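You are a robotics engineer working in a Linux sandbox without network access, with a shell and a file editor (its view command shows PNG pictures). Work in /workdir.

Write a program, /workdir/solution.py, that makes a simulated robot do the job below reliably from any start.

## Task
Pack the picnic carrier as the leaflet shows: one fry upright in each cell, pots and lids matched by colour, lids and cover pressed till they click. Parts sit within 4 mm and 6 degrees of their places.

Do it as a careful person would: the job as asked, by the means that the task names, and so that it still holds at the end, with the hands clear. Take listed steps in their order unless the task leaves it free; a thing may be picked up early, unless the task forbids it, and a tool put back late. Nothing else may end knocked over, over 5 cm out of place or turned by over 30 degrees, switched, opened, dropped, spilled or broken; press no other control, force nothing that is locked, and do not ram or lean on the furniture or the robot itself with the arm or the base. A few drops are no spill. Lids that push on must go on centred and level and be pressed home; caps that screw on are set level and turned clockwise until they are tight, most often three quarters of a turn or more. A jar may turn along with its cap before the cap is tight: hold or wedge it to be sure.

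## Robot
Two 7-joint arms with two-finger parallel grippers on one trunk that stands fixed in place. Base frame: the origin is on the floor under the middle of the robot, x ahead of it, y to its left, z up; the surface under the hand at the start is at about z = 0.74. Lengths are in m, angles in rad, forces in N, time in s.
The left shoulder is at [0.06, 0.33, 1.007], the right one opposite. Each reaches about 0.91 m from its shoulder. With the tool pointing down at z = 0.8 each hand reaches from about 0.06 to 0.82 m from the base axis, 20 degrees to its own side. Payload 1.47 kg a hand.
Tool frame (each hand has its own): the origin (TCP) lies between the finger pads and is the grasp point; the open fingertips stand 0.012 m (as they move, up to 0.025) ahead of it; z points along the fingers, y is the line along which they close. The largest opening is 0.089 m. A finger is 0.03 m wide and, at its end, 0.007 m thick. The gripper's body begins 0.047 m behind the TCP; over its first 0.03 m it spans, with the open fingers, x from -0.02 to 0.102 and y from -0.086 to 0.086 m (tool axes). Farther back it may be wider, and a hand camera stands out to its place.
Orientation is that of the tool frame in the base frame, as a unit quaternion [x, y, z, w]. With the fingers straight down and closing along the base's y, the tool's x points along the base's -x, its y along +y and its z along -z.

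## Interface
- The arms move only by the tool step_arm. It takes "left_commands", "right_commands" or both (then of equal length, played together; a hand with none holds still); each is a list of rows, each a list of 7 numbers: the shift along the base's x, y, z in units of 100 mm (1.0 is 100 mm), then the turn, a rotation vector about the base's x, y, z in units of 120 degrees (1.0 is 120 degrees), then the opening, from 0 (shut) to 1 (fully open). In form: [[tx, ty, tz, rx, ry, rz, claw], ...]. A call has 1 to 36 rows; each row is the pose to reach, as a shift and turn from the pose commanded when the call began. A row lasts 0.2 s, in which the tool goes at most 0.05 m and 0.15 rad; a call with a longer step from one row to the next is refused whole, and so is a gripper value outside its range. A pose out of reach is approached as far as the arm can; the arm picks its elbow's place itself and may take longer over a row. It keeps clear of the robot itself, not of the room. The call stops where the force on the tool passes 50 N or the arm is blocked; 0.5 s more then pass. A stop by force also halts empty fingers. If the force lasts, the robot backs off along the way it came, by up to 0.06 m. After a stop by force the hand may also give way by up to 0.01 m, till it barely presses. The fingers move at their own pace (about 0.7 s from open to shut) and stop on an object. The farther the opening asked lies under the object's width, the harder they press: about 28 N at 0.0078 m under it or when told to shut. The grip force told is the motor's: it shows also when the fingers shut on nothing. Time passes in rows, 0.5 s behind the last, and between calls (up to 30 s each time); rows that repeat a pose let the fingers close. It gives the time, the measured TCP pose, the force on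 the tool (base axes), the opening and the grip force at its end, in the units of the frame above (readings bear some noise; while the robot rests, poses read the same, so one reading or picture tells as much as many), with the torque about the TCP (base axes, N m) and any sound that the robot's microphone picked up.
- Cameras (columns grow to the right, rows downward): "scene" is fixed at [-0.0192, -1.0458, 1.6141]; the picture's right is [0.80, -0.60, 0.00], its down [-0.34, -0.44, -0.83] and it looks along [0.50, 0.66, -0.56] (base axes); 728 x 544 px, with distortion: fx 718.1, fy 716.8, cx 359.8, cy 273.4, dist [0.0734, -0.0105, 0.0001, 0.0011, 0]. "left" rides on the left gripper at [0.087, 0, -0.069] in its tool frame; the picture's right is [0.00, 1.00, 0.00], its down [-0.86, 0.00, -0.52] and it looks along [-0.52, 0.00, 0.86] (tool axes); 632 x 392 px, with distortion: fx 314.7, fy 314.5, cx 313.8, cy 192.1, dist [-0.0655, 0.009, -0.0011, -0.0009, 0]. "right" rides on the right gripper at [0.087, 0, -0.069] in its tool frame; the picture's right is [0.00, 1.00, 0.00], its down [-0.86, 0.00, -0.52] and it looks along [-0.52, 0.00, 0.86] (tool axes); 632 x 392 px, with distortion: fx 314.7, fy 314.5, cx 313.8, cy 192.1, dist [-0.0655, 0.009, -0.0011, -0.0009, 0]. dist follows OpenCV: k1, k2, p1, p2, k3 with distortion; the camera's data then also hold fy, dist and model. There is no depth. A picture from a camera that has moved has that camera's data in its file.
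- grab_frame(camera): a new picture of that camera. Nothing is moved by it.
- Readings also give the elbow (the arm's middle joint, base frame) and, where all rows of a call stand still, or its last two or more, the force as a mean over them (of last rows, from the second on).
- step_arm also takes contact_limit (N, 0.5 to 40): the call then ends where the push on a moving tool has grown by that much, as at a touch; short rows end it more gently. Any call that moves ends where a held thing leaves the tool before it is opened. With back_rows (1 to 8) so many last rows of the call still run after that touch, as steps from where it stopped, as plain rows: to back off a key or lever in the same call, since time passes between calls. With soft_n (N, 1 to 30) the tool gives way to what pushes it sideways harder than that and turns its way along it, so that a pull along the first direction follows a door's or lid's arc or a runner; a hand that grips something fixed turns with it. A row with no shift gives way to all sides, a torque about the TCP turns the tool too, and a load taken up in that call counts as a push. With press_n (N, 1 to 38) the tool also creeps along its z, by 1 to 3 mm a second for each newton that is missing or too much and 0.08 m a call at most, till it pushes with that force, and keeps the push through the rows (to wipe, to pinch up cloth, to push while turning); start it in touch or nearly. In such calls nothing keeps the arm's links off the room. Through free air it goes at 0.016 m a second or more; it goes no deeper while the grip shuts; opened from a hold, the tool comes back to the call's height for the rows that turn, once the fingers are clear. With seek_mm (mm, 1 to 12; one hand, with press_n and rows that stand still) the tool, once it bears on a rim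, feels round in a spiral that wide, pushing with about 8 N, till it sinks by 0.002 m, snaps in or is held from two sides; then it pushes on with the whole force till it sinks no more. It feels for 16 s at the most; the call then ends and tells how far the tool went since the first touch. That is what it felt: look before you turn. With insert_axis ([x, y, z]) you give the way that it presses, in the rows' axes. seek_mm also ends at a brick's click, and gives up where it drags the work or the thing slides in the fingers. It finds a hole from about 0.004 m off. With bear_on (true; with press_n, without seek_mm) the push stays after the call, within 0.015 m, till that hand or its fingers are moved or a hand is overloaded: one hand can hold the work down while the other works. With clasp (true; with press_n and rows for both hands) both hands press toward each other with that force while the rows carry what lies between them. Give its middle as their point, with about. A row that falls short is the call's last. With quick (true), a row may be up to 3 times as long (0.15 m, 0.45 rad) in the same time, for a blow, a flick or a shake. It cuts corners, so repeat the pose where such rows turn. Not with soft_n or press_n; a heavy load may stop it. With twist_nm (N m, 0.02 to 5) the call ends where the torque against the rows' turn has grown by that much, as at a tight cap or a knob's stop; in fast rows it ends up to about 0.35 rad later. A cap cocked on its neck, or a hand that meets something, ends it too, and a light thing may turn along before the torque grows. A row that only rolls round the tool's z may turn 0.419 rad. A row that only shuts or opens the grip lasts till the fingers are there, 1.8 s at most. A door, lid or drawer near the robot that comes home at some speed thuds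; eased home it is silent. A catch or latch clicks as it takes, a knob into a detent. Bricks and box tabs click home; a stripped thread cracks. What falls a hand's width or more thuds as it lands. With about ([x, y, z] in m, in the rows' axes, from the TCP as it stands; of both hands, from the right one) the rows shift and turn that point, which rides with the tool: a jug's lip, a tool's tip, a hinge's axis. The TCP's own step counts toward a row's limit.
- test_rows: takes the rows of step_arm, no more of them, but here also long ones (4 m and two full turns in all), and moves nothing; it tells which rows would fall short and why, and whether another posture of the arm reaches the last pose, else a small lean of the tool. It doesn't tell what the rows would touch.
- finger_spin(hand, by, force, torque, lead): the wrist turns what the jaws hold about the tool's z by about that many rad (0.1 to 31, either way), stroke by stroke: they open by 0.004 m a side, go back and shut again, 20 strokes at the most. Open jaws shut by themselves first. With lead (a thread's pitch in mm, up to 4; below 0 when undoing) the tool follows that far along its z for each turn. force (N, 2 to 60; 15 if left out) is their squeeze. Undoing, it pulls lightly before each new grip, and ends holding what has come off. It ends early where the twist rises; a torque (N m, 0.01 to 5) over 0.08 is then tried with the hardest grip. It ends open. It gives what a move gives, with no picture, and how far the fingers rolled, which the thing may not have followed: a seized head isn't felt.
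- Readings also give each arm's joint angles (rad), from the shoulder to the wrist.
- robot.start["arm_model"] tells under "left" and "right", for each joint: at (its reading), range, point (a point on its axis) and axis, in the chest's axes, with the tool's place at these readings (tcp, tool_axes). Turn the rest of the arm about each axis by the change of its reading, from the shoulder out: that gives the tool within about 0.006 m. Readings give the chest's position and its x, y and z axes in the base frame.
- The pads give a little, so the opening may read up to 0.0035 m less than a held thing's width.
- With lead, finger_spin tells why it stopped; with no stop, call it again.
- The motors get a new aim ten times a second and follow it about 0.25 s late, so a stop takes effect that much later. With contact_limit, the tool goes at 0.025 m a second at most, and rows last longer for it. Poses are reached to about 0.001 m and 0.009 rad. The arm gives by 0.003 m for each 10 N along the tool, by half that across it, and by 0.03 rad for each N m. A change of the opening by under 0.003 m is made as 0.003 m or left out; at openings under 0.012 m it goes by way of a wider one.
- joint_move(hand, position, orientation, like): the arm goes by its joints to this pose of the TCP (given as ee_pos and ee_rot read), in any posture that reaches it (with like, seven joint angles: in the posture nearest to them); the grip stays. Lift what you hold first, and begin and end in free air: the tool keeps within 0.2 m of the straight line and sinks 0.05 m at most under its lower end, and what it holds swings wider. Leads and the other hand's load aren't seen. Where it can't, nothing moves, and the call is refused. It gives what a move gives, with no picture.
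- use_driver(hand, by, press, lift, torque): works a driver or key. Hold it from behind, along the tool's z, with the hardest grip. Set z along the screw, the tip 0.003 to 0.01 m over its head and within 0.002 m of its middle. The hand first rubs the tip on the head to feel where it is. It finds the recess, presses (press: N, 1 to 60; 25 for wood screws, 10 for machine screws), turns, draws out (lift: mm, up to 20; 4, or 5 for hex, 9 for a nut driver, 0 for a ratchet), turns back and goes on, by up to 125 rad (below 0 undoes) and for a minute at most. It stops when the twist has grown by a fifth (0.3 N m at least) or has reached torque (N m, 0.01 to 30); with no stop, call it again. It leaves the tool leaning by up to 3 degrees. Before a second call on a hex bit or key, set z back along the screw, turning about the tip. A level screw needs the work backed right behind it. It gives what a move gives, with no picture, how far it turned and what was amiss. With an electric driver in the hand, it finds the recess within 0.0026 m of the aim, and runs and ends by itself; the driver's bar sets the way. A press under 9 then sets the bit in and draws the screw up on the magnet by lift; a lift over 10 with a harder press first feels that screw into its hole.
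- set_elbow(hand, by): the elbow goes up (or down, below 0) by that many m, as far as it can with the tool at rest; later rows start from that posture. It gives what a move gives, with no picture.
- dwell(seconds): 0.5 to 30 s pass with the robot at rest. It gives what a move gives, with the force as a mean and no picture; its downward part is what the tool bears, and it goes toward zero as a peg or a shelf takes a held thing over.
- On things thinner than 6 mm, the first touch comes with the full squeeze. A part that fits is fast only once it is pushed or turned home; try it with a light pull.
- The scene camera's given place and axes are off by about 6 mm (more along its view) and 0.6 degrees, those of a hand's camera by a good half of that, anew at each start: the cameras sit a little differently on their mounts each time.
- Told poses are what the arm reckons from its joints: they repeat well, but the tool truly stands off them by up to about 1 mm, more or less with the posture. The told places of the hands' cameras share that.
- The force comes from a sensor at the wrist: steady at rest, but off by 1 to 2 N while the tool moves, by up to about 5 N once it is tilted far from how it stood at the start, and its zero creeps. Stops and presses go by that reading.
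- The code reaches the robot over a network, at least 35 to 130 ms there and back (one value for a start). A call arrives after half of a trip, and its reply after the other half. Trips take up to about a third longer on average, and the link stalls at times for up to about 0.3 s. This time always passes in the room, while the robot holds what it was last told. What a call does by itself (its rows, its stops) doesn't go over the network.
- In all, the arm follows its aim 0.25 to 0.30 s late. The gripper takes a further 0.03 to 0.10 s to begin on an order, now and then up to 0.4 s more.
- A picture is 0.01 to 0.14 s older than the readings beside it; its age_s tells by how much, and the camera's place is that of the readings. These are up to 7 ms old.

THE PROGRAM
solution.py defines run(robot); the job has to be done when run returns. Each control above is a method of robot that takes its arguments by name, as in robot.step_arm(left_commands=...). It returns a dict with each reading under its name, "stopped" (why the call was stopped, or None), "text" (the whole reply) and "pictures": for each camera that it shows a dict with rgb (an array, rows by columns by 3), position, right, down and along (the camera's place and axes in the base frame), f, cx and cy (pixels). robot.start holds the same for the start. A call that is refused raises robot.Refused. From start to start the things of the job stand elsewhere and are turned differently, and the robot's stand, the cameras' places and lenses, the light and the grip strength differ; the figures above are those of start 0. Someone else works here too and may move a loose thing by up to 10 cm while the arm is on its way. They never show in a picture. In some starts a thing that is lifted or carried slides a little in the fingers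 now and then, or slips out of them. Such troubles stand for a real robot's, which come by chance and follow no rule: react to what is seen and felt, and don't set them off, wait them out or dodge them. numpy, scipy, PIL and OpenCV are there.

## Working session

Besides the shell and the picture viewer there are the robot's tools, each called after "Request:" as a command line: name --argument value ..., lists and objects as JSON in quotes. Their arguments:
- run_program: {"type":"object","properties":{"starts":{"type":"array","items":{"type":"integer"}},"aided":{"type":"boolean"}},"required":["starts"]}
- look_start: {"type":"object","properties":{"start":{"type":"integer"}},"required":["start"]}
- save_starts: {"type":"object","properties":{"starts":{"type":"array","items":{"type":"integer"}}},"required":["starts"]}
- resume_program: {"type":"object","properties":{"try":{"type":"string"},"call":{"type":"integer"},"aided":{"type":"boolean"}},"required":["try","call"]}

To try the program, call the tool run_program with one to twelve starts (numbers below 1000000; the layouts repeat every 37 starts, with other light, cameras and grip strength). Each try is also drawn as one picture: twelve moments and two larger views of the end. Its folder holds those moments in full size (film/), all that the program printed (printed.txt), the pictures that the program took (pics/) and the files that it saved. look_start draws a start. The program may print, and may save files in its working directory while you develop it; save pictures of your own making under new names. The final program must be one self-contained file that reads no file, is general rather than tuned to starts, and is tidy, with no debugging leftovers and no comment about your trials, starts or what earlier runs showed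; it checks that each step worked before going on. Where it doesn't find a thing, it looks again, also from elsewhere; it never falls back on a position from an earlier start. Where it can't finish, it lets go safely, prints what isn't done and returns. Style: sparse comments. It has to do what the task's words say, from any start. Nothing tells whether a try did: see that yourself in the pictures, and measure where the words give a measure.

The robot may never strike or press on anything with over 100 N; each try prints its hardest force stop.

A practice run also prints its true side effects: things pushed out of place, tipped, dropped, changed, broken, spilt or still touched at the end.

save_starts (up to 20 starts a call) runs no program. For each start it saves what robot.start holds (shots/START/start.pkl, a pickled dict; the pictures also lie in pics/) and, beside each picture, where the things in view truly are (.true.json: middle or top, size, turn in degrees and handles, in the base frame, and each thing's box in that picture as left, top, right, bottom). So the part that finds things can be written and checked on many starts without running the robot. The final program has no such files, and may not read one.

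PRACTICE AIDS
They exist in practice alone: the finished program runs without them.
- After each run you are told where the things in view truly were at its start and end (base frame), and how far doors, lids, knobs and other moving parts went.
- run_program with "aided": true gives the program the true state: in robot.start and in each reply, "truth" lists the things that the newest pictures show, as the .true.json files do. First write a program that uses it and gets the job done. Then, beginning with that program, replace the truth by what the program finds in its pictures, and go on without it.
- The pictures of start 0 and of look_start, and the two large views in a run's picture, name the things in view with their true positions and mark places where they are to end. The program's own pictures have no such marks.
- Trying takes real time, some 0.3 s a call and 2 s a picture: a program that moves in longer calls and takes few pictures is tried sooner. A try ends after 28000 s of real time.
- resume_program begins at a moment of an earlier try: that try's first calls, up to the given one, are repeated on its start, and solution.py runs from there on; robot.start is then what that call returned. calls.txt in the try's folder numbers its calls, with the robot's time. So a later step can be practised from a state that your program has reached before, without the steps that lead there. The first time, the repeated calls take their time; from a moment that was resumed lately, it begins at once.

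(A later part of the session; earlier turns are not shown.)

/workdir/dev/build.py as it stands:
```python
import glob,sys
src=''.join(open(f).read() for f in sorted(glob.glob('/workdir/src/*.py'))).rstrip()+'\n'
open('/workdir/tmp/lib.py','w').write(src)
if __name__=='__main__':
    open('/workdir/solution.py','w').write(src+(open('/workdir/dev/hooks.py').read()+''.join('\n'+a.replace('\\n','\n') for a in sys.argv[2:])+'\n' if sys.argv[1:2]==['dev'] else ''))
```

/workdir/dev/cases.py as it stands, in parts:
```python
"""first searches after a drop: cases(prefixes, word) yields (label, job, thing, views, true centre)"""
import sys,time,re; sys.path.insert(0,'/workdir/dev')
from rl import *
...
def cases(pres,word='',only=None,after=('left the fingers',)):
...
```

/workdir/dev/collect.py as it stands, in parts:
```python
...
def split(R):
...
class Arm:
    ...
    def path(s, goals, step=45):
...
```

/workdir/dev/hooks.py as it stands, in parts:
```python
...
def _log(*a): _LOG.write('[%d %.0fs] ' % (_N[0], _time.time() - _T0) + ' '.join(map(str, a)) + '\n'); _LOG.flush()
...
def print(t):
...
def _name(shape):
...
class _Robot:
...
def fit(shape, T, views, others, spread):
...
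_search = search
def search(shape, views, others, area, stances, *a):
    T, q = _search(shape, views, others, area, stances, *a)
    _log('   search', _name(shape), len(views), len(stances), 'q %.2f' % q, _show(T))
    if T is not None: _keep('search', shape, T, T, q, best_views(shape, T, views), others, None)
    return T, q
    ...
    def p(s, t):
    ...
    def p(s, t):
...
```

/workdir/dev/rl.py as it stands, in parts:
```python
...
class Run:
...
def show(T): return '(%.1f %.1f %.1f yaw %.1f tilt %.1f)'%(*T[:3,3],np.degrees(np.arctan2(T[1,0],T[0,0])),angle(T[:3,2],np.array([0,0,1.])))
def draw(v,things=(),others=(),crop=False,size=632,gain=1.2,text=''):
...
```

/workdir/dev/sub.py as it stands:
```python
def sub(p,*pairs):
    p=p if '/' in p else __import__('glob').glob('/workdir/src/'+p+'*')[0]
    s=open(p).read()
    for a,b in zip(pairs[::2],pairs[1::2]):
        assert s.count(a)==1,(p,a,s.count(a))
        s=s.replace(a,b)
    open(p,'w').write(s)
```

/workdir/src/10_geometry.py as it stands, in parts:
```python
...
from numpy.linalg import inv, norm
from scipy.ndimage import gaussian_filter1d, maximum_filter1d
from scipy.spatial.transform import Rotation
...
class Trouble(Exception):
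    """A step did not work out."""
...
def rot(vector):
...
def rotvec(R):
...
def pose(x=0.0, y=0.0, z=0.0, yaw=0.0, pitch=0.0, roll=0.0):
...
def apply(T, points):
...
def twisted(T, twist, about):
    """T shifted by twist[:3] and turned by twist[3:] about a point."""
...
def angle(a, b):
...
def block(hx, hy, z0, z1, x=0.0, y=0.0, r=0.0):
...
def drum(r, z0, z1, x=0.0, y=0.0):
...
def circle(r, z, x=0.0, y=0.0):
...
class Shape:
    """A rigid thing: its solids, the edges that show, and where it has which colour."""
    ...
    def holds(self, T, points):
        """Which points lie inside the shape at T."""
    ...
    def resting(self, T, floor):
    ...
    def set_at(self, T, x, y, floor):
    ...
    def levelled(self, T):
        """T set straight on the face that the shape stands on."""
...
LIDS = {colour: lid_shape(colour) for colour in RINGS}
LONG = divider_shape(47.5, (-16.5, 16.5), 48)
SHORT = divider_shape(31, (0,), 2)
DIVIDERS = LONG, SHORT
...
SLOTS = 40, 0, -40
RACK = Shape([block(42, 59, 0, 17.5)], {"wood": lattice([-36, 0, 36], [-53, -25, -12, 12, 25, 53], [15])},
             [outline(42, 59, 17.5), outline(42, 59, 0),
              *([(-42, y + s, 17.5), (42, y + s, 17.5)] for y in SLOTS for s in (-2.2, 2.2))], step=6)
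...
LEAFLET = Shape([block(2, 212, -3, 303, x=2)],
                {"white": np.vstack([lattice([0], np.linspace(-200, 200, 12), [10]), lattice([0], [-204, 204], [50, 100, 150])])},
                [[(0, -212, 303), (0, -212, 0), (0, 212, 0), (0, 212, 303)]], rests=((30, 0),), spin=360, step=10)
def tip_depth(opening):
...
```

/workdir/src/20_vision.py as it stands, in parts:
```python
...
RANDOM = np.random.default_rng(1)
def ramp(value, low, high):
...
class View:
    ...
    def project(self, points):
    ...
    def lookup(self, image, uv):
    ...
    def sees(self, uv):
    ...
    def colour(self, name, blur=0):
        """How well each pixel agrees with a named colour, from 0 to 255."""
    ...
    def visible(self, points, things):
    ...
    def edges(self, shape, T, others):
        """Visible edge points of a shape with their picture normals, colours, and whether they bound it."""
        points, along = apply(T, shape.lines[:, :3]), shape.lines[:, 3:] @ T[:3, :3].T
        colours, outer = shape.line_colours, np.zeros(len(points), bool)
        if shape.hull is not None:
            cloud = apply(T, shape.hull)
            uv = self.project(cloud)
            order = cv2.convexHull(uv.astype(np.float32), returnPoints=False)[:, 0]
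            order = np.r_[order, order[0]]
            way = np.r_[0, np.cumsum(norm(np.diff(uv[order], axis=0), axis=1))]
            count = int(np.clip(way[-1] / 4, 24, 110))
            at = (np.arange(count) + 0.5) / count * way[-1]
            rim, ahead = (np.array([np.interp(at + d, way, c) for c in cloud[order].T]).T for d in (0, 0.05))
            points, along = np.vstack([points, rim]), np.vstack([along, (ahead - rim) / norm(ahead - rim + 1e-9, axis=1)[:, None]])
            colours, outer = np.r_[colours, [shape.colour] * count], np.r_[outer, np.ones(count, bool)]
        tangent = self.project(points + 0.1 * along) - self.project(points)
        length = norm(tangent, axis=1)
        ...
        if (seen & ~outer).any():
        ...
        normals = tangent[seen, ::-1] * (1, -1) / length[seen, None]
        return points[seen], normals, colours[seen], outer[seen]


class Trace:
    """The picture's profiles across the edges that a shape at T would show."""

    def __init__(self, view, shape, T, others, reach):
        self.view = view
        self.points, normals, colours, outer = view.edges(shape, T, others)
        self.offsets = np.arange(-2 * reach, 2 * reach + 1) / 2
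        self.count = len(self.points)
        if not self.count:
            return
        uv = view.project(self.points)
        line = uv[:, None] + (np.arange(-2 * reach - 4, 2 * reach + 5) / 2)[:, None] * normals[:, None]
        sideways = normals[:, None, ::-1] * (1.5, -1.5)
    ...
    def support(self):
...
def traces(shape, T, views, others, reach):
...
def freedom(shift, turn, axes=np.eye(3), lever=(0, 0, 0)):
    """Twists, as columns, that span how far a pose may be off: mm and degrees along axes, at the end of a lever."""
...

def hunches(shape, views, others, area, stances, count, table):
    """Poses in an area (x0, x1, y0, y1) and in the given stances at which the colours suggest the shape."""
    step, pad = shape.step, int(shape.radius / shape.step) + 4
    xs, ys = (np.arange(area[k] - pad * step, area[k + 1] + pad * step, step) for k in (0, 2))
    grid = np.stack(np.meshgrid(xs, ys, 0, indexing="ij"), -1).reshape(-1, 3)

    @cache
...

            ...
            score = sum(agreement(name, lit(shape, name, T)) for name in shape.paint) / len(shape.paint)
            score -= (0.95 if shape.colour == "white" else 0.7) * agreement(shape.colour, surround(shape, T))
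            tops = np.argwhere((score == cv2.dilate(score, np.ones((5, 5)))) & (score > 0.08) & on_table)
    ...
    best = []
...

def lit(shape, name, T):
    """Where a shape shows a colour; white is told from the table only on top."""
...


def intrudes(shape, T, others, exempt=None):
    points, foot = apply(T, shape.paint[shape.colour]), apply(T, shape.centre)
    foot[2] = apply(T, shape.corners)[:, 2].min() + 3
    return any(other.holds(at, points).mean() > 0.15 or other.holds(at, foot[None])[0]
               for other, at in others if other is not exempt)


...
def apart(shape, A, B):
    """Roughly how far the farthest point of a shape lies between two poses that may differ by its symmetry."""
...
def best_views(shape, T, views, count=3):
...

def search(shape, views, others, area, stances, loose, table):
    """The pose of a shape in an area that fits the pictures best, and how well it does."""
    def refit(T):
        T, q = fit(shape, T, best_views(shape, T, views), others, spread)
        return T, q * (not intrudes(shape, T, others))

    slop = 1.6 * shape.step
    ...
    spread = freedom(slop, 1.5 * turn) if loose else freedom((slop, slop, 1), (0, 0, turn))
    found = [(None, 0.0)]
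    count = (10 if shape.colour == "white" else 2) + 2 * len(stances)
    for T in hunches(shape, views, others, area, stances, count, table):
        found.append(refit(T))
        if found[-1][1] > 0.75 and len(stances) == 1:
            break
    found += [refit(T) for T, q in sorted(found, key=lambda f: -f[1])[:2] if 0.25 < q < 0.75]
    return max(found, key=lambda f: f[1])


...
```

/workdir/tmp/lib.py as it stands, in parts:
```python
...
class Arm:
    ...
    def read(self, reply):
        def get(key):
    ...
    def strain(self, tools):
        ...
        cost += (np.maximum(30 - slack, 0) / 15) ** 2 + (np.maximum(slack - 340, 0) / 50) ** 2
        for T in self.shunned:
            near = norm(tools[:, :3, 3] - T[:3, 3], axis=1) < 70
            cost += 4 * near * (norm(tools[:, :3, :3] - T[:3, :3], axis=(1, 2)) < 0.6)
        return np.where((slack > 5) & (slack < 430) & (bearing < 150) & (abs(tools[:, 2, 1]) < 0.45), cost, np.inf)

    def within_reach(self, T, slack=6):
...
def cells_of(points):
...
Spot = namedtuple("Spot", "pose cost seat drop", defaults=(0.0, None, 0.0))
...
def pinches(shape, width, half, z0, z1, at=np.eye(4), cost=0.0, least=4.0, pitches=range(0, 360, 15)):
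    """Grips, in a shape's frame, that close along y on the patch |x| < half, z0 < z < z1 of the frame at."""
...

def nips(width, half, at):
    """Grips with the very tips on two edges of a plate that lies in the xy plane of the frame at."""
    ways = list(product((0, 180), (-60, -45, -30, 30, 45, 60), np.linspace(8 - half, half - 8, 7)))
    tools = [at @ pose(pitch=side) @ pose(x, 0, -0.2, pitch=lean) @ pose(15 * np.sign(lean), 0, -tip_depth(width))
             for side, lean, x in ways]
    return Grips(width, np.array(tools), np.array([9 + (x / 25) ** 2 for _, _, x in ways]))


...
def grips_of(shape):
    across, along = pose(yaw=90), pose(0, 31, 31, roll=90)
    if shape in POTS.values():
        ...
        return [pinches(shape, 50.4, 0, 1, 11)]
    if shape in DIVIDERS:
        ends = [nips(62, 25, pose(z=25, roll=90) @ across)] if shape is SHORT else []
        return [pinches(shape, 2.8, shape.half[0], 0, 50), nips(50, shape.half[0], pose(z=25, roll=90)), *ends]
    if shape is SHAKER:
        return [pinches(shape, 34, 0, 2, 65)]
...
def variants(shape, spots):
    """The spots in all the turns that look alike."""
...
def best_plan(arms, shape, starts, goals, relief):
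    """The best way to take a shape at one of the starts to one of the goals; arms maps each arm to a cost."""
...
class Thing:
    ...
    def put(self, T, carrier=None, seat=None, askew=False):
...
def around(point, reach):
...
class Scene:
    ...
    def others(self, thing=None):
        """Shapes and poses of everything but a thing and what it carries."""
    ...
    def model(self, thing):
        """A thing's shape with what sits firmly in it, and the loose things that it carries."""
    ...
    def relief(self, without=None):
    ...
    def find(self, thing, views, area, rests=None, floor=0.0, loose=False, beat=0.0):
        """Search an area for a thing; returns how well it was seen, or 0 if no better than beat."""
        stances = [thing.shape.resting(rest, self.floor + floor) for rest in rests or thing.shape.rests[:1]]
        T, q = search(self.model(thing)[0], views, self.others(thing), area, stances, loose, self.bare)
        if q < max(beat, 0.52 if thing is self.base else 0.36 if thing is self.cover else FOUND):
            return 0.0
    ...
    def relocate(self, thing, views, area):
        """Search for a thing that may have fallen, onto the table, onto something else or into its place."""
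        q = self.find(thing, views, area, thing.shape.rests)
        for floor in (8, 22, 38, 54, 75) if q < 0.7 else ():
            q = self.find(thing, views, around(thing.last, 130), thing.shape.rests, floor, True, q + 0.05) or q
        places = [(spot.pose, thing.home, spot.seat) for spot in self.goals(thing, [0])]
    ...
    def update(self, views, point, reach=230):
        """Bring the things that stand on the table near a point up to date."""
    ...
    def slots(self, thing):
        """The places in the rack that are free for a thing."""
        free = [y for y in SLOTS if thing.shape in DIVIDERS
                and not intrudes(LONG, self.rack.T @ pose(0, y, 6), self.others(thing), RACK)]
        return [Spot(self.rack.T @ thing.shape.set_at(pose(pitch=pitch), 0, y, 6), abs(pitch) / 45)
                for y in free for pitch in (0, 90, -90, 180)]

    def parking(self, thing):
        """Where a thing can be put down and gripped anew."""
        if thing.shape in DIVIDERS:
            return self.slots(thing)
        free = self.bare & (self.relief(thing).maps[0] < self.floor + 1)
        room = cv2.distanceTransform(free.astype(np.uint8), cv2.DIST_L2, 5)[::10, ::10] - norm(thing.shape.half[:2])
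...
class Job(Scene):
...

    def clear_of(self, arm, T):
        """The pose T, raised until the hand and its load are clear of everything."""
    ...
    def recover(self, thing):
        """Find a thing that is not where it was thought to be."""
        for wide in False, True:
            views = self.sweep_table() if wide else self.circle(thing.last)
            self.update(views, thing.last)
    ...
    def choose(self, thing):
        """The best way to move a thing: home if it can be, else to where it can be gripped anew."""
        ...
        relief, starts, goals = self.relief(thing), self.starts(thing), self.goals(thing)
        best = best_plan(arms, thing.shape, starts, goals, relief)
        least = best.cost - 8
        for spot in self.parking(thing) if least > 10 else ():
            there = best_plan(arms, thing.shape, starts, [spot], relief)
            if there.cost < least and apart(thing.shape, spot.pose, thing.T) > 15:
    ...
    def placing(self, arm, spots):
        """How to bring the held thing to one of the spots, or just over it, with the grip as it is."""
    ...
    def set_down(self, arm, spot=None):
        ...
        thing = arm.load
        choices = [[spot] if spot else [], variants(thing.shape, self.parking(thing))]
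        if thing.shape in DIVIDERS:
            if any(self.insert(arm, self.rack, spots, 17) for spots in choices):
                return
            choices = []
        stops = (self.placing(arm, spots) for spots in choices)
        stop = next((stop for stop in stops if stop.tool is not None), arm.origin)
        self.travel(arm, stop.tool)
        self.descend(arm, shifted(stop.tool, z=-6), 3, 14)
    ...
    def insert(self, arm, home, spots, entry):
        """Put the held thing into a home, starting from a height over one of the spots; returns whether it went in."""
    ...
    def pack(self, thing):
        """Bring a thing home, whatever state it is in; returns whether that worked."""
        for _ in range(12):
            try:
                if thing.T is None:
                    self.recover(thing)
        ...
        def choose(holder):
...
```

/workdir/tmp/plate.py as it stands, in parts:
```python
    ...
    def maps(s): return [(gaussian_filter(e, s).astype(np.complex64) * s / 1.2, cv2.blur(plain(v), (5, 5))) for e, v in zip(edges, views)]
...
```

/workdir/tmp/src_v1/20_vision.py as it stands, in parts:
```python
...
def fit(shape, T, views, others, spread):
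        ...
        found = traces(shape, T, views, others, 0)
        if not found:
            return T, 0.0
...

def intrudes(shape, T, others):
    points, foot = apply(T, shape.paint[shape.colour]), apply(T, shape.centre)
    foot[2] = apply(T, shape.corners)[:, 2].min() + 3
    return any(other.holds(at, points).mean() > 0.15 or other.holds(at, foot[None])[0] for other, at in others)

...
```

View /workdir/tmp/o.png

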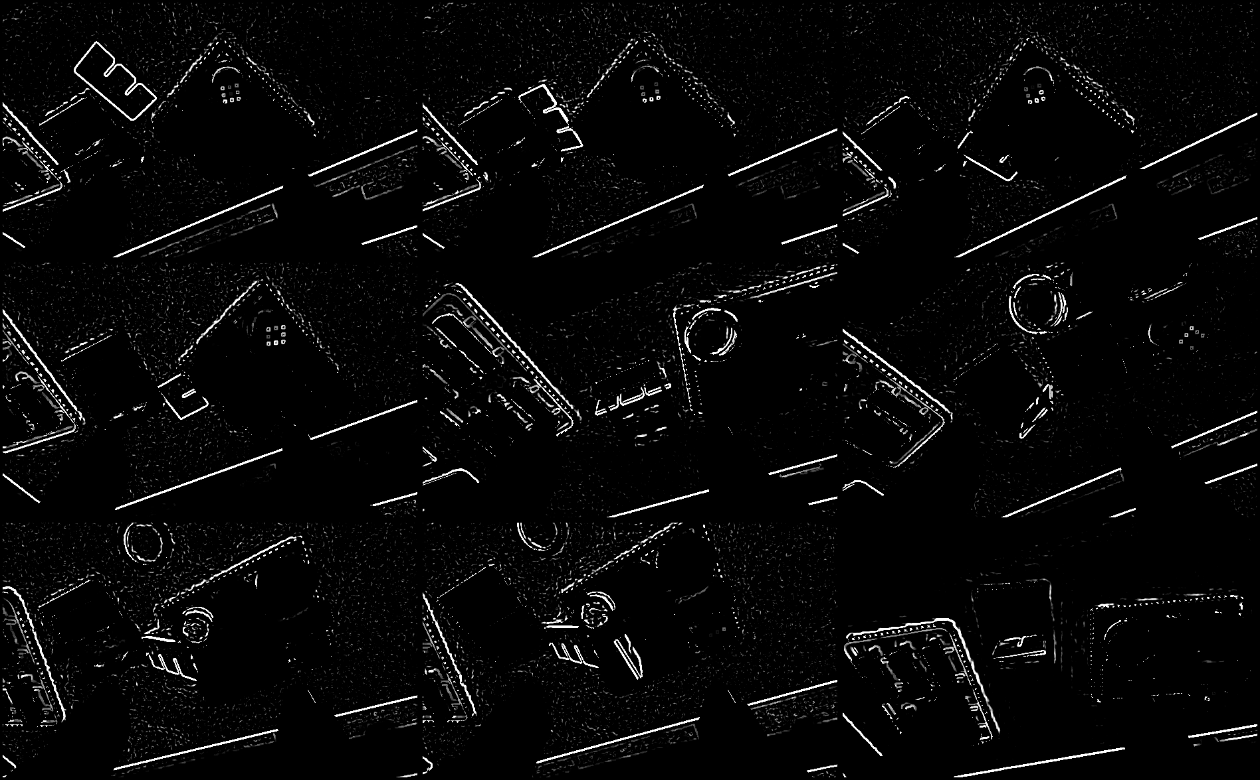

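```bash
cd /workdir; cat > tmp/e.py <<'E'
import sys; sys.path.insert(0,'/workdir/dev')
from sub import sub
sub('10','from scipy.ndimage import gaussian_filter1d, maximum_filter1d','from scipy.ndimage import gaussian_filter, gaussian_filter1d, maximum_filter1d')
sub('20','''        return points[seen], normals, colours[seen], outer[seen]
''','''        return points[seen], normals, colours[seen], outer[seen]

    def strays(self, things):
        """Sharp, pale edges that none of the things accounts for, as complex numbers of twice their angle."""
        soft = np.log(cv2.GaussianBlur(self.rgb, (0, 0), 1) + np.float32(40))
        slope = ((cv2.Sobel(soft, -1, 1, 0) + 1j * cv2.Sobel(soft, -1, 0, 1)) ** 2).mean(2)
        size, weight = abs(slope) ** 0.5, cv2.dilate(self.colour("pale"), np.ones((5, 5)))
        for shape, T in things:
            if shape is LEAFLET:
                cv2.fillConvexPoly(weight, cv2.convexHull(self.project(apply(T, shape.corners)).astype(np.int32)), 0)
            for point in self.project(self.edges(shape, T, [other for other in things if other[1] is not T])[0]):
                cv2.circle(weight, point.astype(int).tolist(), 3, 0, -1)
        weight = weight / 255 * self.sees(np.stack(np.meshgrid(*map(np.arange, self.size)), -1))
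        return slope / (abs(slope) + 1e-9) * ramp(size - cv2.blur(size, (9, 9)), 0.025, 0.1) * weight
''','''def lit(shape, name, T):''','''def scatter(shape, views, others, area, ground):
    """Poses of a plate in an area, in any stance over a map of the ground, whose rim runs along stray edges."""
    def merit(R, middle):
        total, length, pale = 0, 1, 0
        for view, image in zip(views, images):
            uv = view.project((R @ rim.T).swapaxes(1, 2) + middle[:, None])
            side = np.roll(uv, -1, 1) - uv
            found = view.lookup(image, uv[:, :, None] + side[:, :, None] * np.linspace([0.1], [0.9], 5)).mean(2)
            way = side @ (1, -1j)
            total += (np.clip(-(found * way ** 2).real, 0, abs(way) ** 2) ** 0.5).sum(1)
            length += abs(way).sum(1)
            pale += view.lookup(view.colour("pale", 2), (uv + uv.mean(1, keepdims=True)) / 2).mean(1)
        return total / length * pale * (middle[:, 2] > ground[cells_of(middle)] - 3)

    rim, count = np.array([(-1, 0, -1), (1, 0, -1), (1, 0, 1), (-1, 0, 1)]) * shape.half, 500000
    angles = RANDOM.uniform(0, 360, count), RANDOM.uniform(0, 100, count).clip(0, 90), RANDOM.choice([0, 90], count)
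    R = Rotation.from_euler("ZXY", np.transpose(angles), degrees=True).as_matrix()
    middle = RANDOM.uniform((area[0], area[2], -25), (area[1], area[3], 56), (count, 3))
    middle[:, 2] = middle[:, 2].clip(0) + ground.min() + abs(R[:, 2]) @ shape.half
    edges = [view.strays(others) for view in views]
    for blur, keep in (7, 3000), (6, 1500), (5, 600), (4, 300), (3, 200), (2, 200), (2, 10):
        images = [gaussian_filter(edge, blur) * blur / 1.2 for edge in edges]
        score = np.hstack([merit(R[k:k + 20000], middle[k:k + 20000]) for k in range(0, len(R), 20000)])
        for _ in range(24 * (len(R) < count)):
            turned = rot(RANDOM.normal(0, (blur - 1) / 45, middle.shape)) @ R
            moved = RANDOM.normal(middle, (blur - 1) * 0.7)
            better = (new := merit(turned, moved)) > score
            R[better], middle[better], score[better] = turned[better], moved[better], new[better]
        order = np.argsort(-score)
        order = order[np.sort(np.unique(middle[order] // (13 - blur), axis=0, return_index=True)[1])[:keep]]
        R, middle = R[order], middle[order]
    return [twisted(pose(*at), np.r_[0, 0, 0, rotvec(turn)], at) @ pose(roll=roll) @ pose(*-shape.centre)
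            for turn, at in zip(R, middle) for roll in (0, 180)]


def lit(shape, name, T):''',
'''def search(shape, views, others, area, stances, loose, table):
    """The pose of a shape in an area that fits the pictures best, and how well it does."""
    def refit(T):
        T, q = fit(shape, T, best_views(shape, T, views), others, spread)
        return T, q * (not intrudes(shape, T, others))
''','''def search(shape, views, others, guesses, loose):
    """The pose of a shape near one of the guesses that fits the pictures best, and how well it does."""
    def refit(T):
        close = best_views(shape, T, views)
        T, q = fit(shape, T, close, others, spread)
        shown = max(view.visible(apply(T, shape.corners), others).mean() for view in close)
        return T, q * ramp(shown, 0.15, 0.4) * (not intrudes(shape, T, others))
''','''    found = [(None, 0.0)]
    count = (10 if shape.colour == "white" else 2) + 2 * len(stances)
    for T in hunches(shape, views, others, area, stances, count, table):
        found.append(refit(T))
        if found[-1][1] > 0.75 and len(stances) == 1:
            break
''','''    found = [(None, 0.0)]
    for T in guesses:
        found.append(refit(T))
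        if found[-1][1] > 0.75 and len(shape.rests) == 1 and not loose:
            break
''','''def hunches(shape, views, others, area, stances, count, table):''','''def hunches(shape, views, others, area, stances, table):''',
'''    step, pad = shape.step, int(shape.radius / shape.step) + 4
''','''    step, pad = shape.step, int(shape.radius / shape.step) + 4
    count = (10 if shape.colour in ("white", "card") else 2) + 2 * len(stances)
''','(0.95 if shape.colour == "white" else 0.7)','(0.95 if shape.colour in ("white", "card") else 0.7)')
sub('50','''        stances = [thing.shape.resting(rest, self.floor + floor) for rest in rests or thing.shape.rests[:1]]
        T, q = search(self.model(thing)[0], views, self.others(thing), area, stances, loose, self.bare)
''','''        shape, others = self.model(thing)[0], self.others(thing)
        if loose and shape in DIVIDERS:
            guesses = scatter(shape, views, others, area, self.relief(thing).maps[0] + 500 * ~self.bare)
        else:
            stances = [shape.resting(rest, self.floor + floor) for rest in rests or shape.rests[:1]]
            guesses = hunches(shape, views, others, area, stances, self.bare)
        T, q = search(shape, views, others, guesses, loose)
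''','''        q = self.find(thing, views, area, thing.shape.rests)
        for floor in (8, 22, 38, 54, 75) if q < 0.7 else ():
''','''        q = self.find(thing, views, area, thing.shape.rests)
        for floor in [0] if thing.shape in DIVIDERS else (8, 22, 38, 54, 75) if q < 0.7 else ():
''')
sub('/workdir/dev/hooks.py','''def search(shape, views, others, area, stances, *a):
    T, q = _search(shape, views, others, area, stances, *a)
    _log('   search', _name(shape), len(views), len(stances),''','''def search(shape, views, others, guesses, *a):
    T, q = _search(shape, views, others, guesses, *a)
    _log('   search', _name(shape), len(views), len(guesses),''')
E
python tmp/e.py; python dev/build.py dev; python dev/cases.py 018,019,020,021,022 divider
```

```text
018_start5:287 long divider q 0.73 (651.7 146.8 741.1 yaw 11.5 tilt 90.0)  | err 0.5 tilt 90 13s
019_start5:287 long divider q 0.68 (607.8 157.6 741.2 yaw -5.0 tilt 70.5)  | err 0.5 tilt 70 13s
020_start5:287 long divider q 0.64 (525.9 146.0 741.1 yaw -161.7 tilt 88.8)  | err 1.0 tilt 90 14s
020_start5:383 short divider q 0.56 (547.9 106.8 741.2 yaw -175.1 tilt 90.0)  | err 0.5 tilt 90 14s
021_start1:903 long divider q 0.62 (555.2 117.7 746.4 yaw -89.2 tilt 0.3) rack | err 3.7 tilt 0 13s
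021_start1:977 short divider q 0.77 (487.5 80.7 759.0 yaw -68.6 tilt 0.0)  | err 1.2 tilt 0 11s
021_start16:799 long divider q 0.69 (625.6 193.4 772.8 yaw 85.9 tilt 90.0)  | err 1.0 tilt 90 14s
021_start16:910 short divider q 0.78 (564.7 128.2 749.9 yaw -173.1 tilt 0.2) seat 1 | err 1.1 tilt 0 11s
021_start26:410 short divider q 0.80 (657.5 211.6 757.7 yaw -94.2 tilt 0.3)  | err 0.6 tilt 0 11s
021_start3:398 short divider q 0.81 (526.1 -2.8 739.9 yaw 151.6 tilt 64.7)  | err 1.4 tilt 66 13s
021_start34:586 short divider q 0.50 (662.9 269.0 747.8 yaw -75.1 tilt 0.4) rack | err 19.8 tilt 0 15s
021_start8:441 short divider q 0.77 (613.9 194.6 742.8 yaw -2.4 tilt 90.5)  | err 1.6 tilt 90 12s
022_start128:367 long divider q 0.84 (682.7 146.5 759.5 yaw 34.9 tilt 88.5)   12s
```

View /workdir/tmp/o.png

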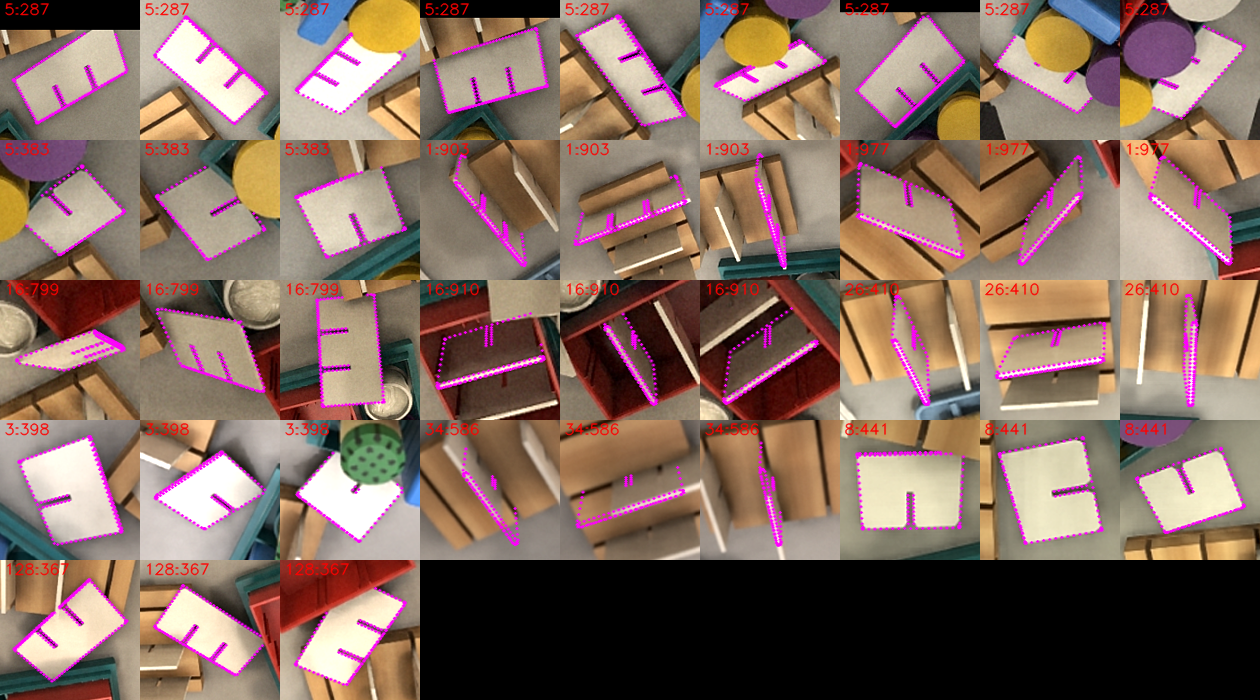

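```bash
cd /workdir; cat > tmp/e.py <<'E'
import sys; sys.path.insert(0,'/workdir/dev')
from sub import sub
sub('10','RACK = Shape([block(42, 59, 0, 17.5)], {"wood"','''RACK = Shape([block(42, 59, 0, 6), *(block(42, h, 6, 17.5, y=s * y) for h, y in ((17.5, 20), (8.2, 50.8)) for s in (-1, 1))],
             {"wood"''')
sub('20','def intrudes(shape, T, others, exempt=None):','def intrudes(shape, T, others):','''    return any(other.holds(at, points).mean() > 0.15 or other.holds(at, foot[None])[0]
               for other, at in others if other is not exempt)''','''    return any(other.holds(at, points).mean() > 0.15 or other.holds(at, foot[None])[0] for other, at in others)''')
sub('30','''        for T in self.shunned:
            near = norm(tools[:, :3, 3] - T[:3, 3], axis=1) < 70
            cost += 4 * near * (norm(tools[:, :3, :3] - T[:3, :3], axis=(1, 2)) < 0.6)
        return np.where((slack > 5) & (slack < 430) & (bearing < 150) & (abs(tools[:, 2, 1]) < 0.45), cost, np.inf)
''','''        failures = sum((norm(tools[:, :3, 3] - T[:3, 3], axis=1) < 70) & (norm(tools[:, :3, :3] - T[:3, :3], axis=(1, 2)) < 0.6)
                       for T in self.shunned)
        fine = (slack > 5) & (slack < 430) & (bearing < 150) & (abs(tools[:, 2, 1]) < 0.55) & (failures < 3)
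        return np.where(fine, cost + 4 * failures, np.inf)
''')
sub('40','''def nips(width, half, at):
    """Grips with the very tips on two edges of a plate that lies in the xy plane of the frame at."""
    ways = list(product((0, 180), (-60, -45, -30, 30, 45, 60), np.linspace(8 - half, half - 8, 7)))
    tools = [at @ pose(pitch=side) @ pose(x, 0, -0.2, pitch=lean) @ pose(15 * np.sign(lean), 0, -tip_depth(width))
''','''def nips(width, offsets, at):
    """Grips with the very tips on two edges of a plate that lies in the xy plane of the frame at."""
    ways = list(product((0, 180), range(-60, 61, 15), [*offsets, *-np.array(offsets)]))
    tools = [at @ pose(yaw=side) @ pose(x, 0, -0.2, pitch=lean) @ pose(15 * np.sign(lean), 0, -tip_depth(width))
''','''    if shape in DIVIDERS:
        ends = [nips(62, 25, pose(z=25, roll=90) @ across)] if shape is SHORT else []
        return [pinches(shape, 2.8, shape.half[0], 0, 50), nips(50, shape.half[0], pose(z=25, roll=90)), *ends]
''','''    if shape is LONG:
        return [pinches(shape, 2.8, 47.5, 0, 50), nips(50, (2, 8, 25, 32, 39), flat)]
    if shape is SHORT:
        return [pinches(shape, 2.8, 31, 0, 50), nips(50, (8, 15, 23), flat), nips(62, (3, 10, 17), flat @ across)]
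''','across, along = pose(yaw=90), pose(0, 31, 31, roll=90)','across, along, flat = pose(yaw=90), pose(0, 31, 31, roll=90), pose(z=25, roll=90)')
sub('50','''        free = [y for y in SLOTS if thing.shape in DIVIDERS
                and not intrudes(LONG, self.rack.T @ pose(0, y, 6), self.others(thing), RACK)]
        return [Spot(self.rack.T @ thing.shape.set_at(pose(pitch=pitch), 0, y, 6), abs(pitch) / 45)
''','''        free = [y for y in SLOTS if thing.shape in DIVIDERS
                and not intrudes(LONG, self.rack.T @ pose(0, y, 6), self.others(thing))]
        return [Spot(self.rack.T @ thing.shape.set_at(pose(pitch=pitch), 0, y, 6), 10 + abs(pitch) / 45)
''','''        """Where a thing can be put down and gripped anew."""
        if thing.shape in DIVIDERS:
            return self.slots(thing)
''','''        """Where a thing can be put down on the table and gripped anew."""
''')
sub('60','''        best = best_plan(arms, thing.shape, starts, goals, relief)
        least = best.cost - 8
        for spot in self.parking(thing) if least > 10 else ():
''','''        racked = thing.carrier is self.rack
        goals += [] if racked else self.slots(thing)
        best = best_plan(arms, thing.shape, starts, goals, relief)
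        least = best.cost - 8
        for spot in (self.slots(thing) if racked else self.parking(thing)) if least > 10 else ():
''','''        choices = [[spot] if spot else [], variants(thing.shape, self.parking(thing))]
        if thing.shape in DIVIDERS:
            if any(self.insert(arm, self.rack, spots, 17) for spots in choices):
                return
            choices = []
        stops = (self.placing(arm, spots) for spots in choices)
        stop = next((stop for stop in stops if stop.tool is not None), arm.origin)
''','''        others = (variants(thing.shape, spots) for spots in (self.slots(thing), self.parking(thing)))
        for spots in filter(None, [spot and [spot], *others]):
            if thing.shape in DIVIDERS and abs(spots[0].pose[2, 1]) < 0.5:
                if self.insert(arm, self.rack, spots, 17):
                    return
            elif (stop := self.placing(arm, spots)).tool is not None:
                break
        else:
            stop = arm.origin
''','''        """Find a thing that is not where it was thought to be."""
''','''        """Find a thing that is not where it was thought to be."""
        self.forgive()
''','''        for _ in range(12):
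            try:
                if thing.T is None:''','''        self.forgive()
        for _ in range(12):
            try:
                if thing.T is None:''','''    def clear_of(self, arm, T):''','''    def forgive(self):
        for arm in self.arms:
            arm.shunned.clear()

    def clear_of(self, arm, T):''')
E
python tmp/e.py; python dev/build.py dev; cat > tmp/s4.py <<'E'
import sys,time; sys.path.insert(0,'/workdir/dev')
from cases import *
def lean(T): return np.copysign(angle(T[:3,2],np.array([0,0,-1.])),T[2,0])
def txt(p): return 'NONE' if p.arm is None else '%s cost %.1f w %.0f lean %.0f/%.0f -> %s'%(p.arm.side[0],p.cost,p.width,lean(p.pick.tool),lean(p.place.tool),'HOME' if p.place.spot.seat is not None else show(p.place.spot.pose))
for label,j,t,views,tr in cases(sys.argv[1].split(','),sys.argv[2],sys.argv[3:]):
    j.update(views,t.last); q=j.relocate(t,views,around(t.last,190)); out=[]
    if not q: print(label,'not found'); continue
    if t.seat is not None: continue
    def drag(t): raise Trouble('DRAG')
    j.drag=drag; t0=time.time(); e='%.1f'%norm(t.centre-np.array(tr['centre'])*1000) if tr else ''
    for k in range(5):
        try: p=j.choose(t)
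        except Trouble as x: out.append(str(x)); break
        out.append(txt(p))
        if p.place.spot.seat is not None: break
        t.put(p.place.spot.pose,j.rack if t.shape in DIVIDERS and abs(p.place.spot.pose[2,1])<.5 else None)
    print(label,t.name[:8],'q %.2f'%q,e,' || '.join(out),'%.0fs'%(time.time()-t0),flush=True)
E
python tmp/s4.py 018,019,020,021,022 divider
```

```text
018_start5:287 long div q 0.73 0.5 r cost 33.0 w 50 lean 30/-60 -> (648.3 176.0 793.1 yaw -125.4 tilt 90.0) || l cost 7.6 w 3 lean 45/-45 -> HOME 1s
019_start5:287 long div q 0.68 0.5 DRAG 0s
020_start5:287 long div q 0.64 0.9 DRAG 0s
020_start5:383 short di q 0.56 0.5 l cost 9.4 w 62 lean -0/-0 -> (567.7 -142.3 741.0 yaw -45.0 tilt 90.0) || r cost 26.4 w 62 lean 60/-30 -> (647.7 201.0 745.6 yaw 88.1 tilt 0.0) || l cost 2.4 w 3 lean -0/0 -> HOME 2s
021_start1:903 long div q 0.62 3.8 l cost 2.1 w 3 lean 1/0 -> HOME 0s
021_start1:977 short di q 0.77 1.1 l cost 2.6 w 3 lean 0/-0 -> HOME 0s
021_start16:799 long div q 0.69 1.0 l cost 23.2 w 50 lean -18/30 -> (694.7 306.8 793.6 yaw 72.7 tilt 90.0) || l cost 8.2 w 3 lean 45/-45 -> HOME 0s
021_start26:410 short di q 0.80 0.6 l cost 2.3 w 3 lean -0/0 -> HOME 0s
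021_start3:398 short di q 0.80 1.6 r cost 23.8 w 62 lean -20/45 -> (642.4 80.3 744.8 yaw 93.5 tilt 0.0) || l cost 3.2 w 3 lean 0/0 -> HOME 1s
021_start34:586 short di q 0.77 2.2 l cost 2.3 w 3 lean 1/-0 -> HOME 0s
021_start8:441 short di q 0.71 0.8 l cost 9.3 w 62 lean -0/-0 -> (517.7 -107.7 741.7 yaw -135.0 tilt 90.0) || l cost 28.3 w 50 lean -30/60 -> (678.1 306.7 777.2 yaw 66.4 tilt 90.0) || l cost 7.5 w 3 lean -30/60 -> HOME 1s
022_start128:367 long div q 0.84  l cost 13.1 w 50 lean 2/0 -> (532.3 -122.3 742.1 yaw 45.0 tilt 90.0) || l cost 27.2 w 50 lean -30/60 -> (703.4 191.8 794.2 yaw 19.5 tilt 90.0) || l cost 10.2 w 3 lean -45/45 -> HOME 1s
```

```bash
cd /workdir; cat > tmp/e.py <<'E'
import sys; sys.path.insert(0,'/workdir/dev')
from sub import sub
sub('40','pose(x, 0, -0.2, pitch=lean)','pose(x, 0, -1.3, pitch=lean)')
sub('50','''            return 0.0
        thing.put(T, askew=loose)
''','''            return 0.0
        level = shape.resting(shape.levelled(T), self.floor)
        askew = loose and apart(shape, T, level) > 2.5
        thing.put(level if loose and not askew else T, askew=askew)
''')
E
python tmp/e.py; python dev/build.py dev; python dev/cases.py 017,021,022 lid
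```

```text
021_start1:175 white lid q 0.60 (483.9 -181.3 772.2 yaw 4.4 tilt 167.2)   10s
021_start1:750 purple lid q 0.89 (483.8 -162.4 742.4 yaw 0.2 tilt 0.0)   2s
021_start16:161 white lid q 0.67 (532.5 -86.5 769.6 yaw 4.0 tilt 163.7)   11s
021_start16:651 purple lid q 0.86 (627.2 93.3 780.8 yaw 126.7 tilt 0.0) seat 0  7s
021_start26:183 white lid q 0.86 (577.1 -109.5 740.6 yaw -0.1 tilt 0.0)   2s
021_start26:252 yellow lid q 0.85 (608.4 -25.8 781.2 yaw -68.9 tilt 0.2) seat 0  6s
021_start34:242 purple lid q 0.76 (580.4 55.9 749.4 yaw 0.8 tilt 6.3)   6s
021_start8:222 yellow lid q 0.92 (440.9 -132.2 741.4 yaw 0.7 tilt 0.0)   2s
022_start128:210 white lid q 0.84 (627.5 -104.2 740.1 yaw 0.5 tilt 0.0)   2s
```

View /workdir/tmp/o.png

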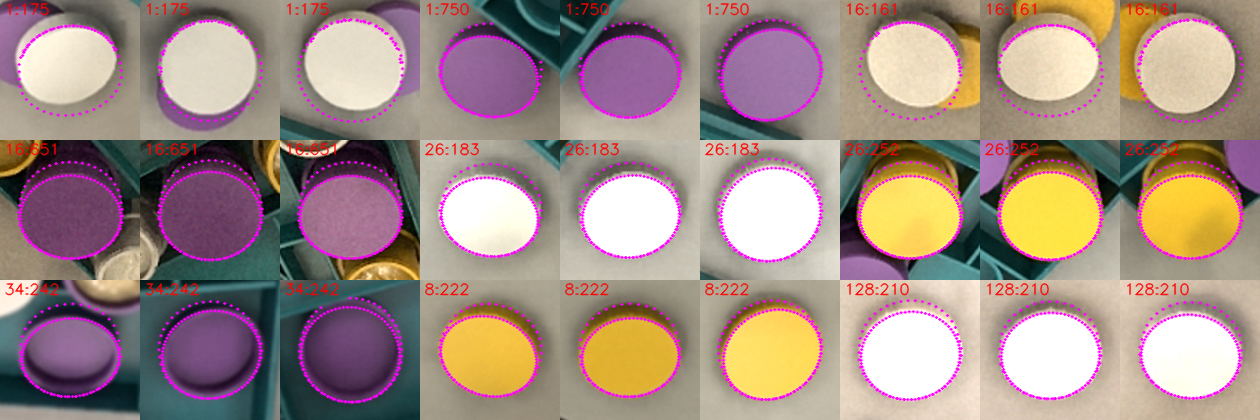

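```bash
cd /workdir; cat > tmp/s5.py <<'E'
import sys; sys.path.insert(0,'/workdir/dev')
from rl import *
ims=[]
for r,ns,name in (('021_start16',(793,796,799),'white lid'),('021_start34',(236,239,242),'purple lid'),('021_start26',(177,180,183),'white lid'),('021_start8',(216,219,222),'yellow lid')):
    R=Run(r); ns=[min(R.meta,key=lambda m:abs(m-n)) for n in ns]; views=[R.view(n) for n in ns]
    c=[u for n in ns for u in R.meta[n]['truth'] if name.replace(' ',' pot ') in u['name'] and 'centre' in u][-1]; sh=LIDS[name.split()[0]]
    T,q=fit(sh,pose(*np.array(c['centre'])*1000-(0,0,6)),views,[],freedom(2,3)); prof=[]
    for rad in np.arange(16,27,.5):
        S=Shape([drum(25.3,0,11.6)],sh.paint,[circle(rad,12)]); prof.append(np.hstack([t.support() for t in traces(S,T,views,[],0)]).mean())
    print(r,name,c.get('tilt'),'q %.2f'%q,(np.array(prof)*100).astype(int))
    ims.append(np.hstack([draw(v,[(Shape([drum(25.3,0,11.6)],sh.paint,[[(0,0,12),(1,0,12)]]),T)],crop=True,size=200) for v in views]))
cv2.imwrite('tmp/o.png',np.vstack([np.hstack(ims[:2]),np.hstack(ims[2:])]))
E
python tmp/s5.py
```

```text
Traceback (most recent call last):
  File "/workdir/tmp/s5.py", line 6, in <module>
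    c=[u for n in ns for u in R.meta[n]['truth'] if name.replace(' ',' pot ') in u['name'] and 'centre' in u][-1]; sh=LIDS[name.split()[0]]
      ~~~~~~~~~~~~~~~~~~~~~~~~~~~~~~~~~~~~~~~~~~~~~~~~~~~~~~~~~~~~~~~~~~~~~~~~~~~~~~~~~~~~~~~~~~~~~~~~~~~~~~~^^^^
IndexError: list index out of range
```

View /workdir/tmp/o.png

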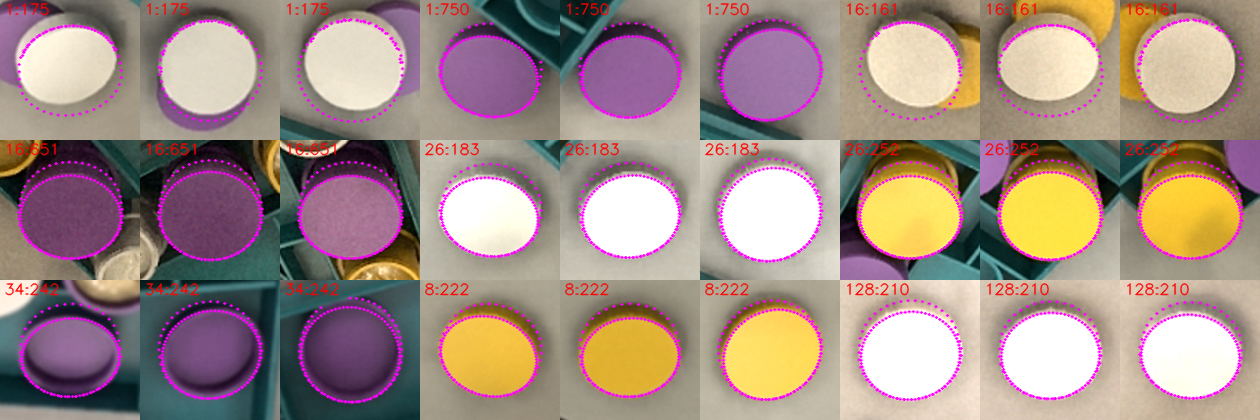

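```bash
cd /workdir; python - <<'E'
s=open('/workdir/tmp/s5.py').read()
a=s.index('    c=[u'); b=s.index('    for rad')
s=s[:a]+'''    j=R.job(ns[-1]); t=next(t for t in j.things if t.name==name); t.put(None); t.last=np.array([*xy,750.]); j.relocate(t,views,around(t.last,150)); sh=t.shape; c={}; T=t.T
    if T[2,2]<0: T=T@pose(z=12,roll=180)
    T,q=fit(sh,T,views,[],freedom(2,3)); prof=[]
'''+s[b:]
s=s.replace("for r,ns,name in","for r,ns,name,xy in").replace("799),'white lid')","799),'white lid',(730,240))").replace("'purple lid')","'purple lid',(580,55))").replace("183),'white lid')","183),'white lid',(577,-110))").replace("'yellow lid')","'yellow lid',(440,-130))").replace("c.get('tilt')","show(T)")
open('/workdir/tmp/s5.py','w').write(s)
E
python tmp/s5.py
```

```text
021_start16 white lid (730.9 169.2 740.3 yaw -0.9 tilt 0.3) q 0.74 [29 32 33 38 42 44 41 35 37 46 53 53 51 55 50 60 75 83 75 58 57 56]
021_start34 purple lid (580.8 56.1 752.4 yaw 0.3 tilt 11.8) q 0.71 [35 35 40 43 45 44 40 37 40 48 51 47 44 48 51 56 59 66 62 50 34 19]
021_start26 white lid (577.1 -109.4 740.6 yaw -0.4 tilt 0.1) q 0.86 [ 1  1  1  1  1  1  1  1  1  1  1  1  1  0 10 43 83 96 97 81 41 21]
021_start8 yellow lid (440.9 -132.2 741.1 yaw 0.8 tilt 0.3) q 0.93 [ 1  1  1  1  1  1  0  0  0  0  0  0  1  4 19 55 86 94 96 82 49 25]
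```

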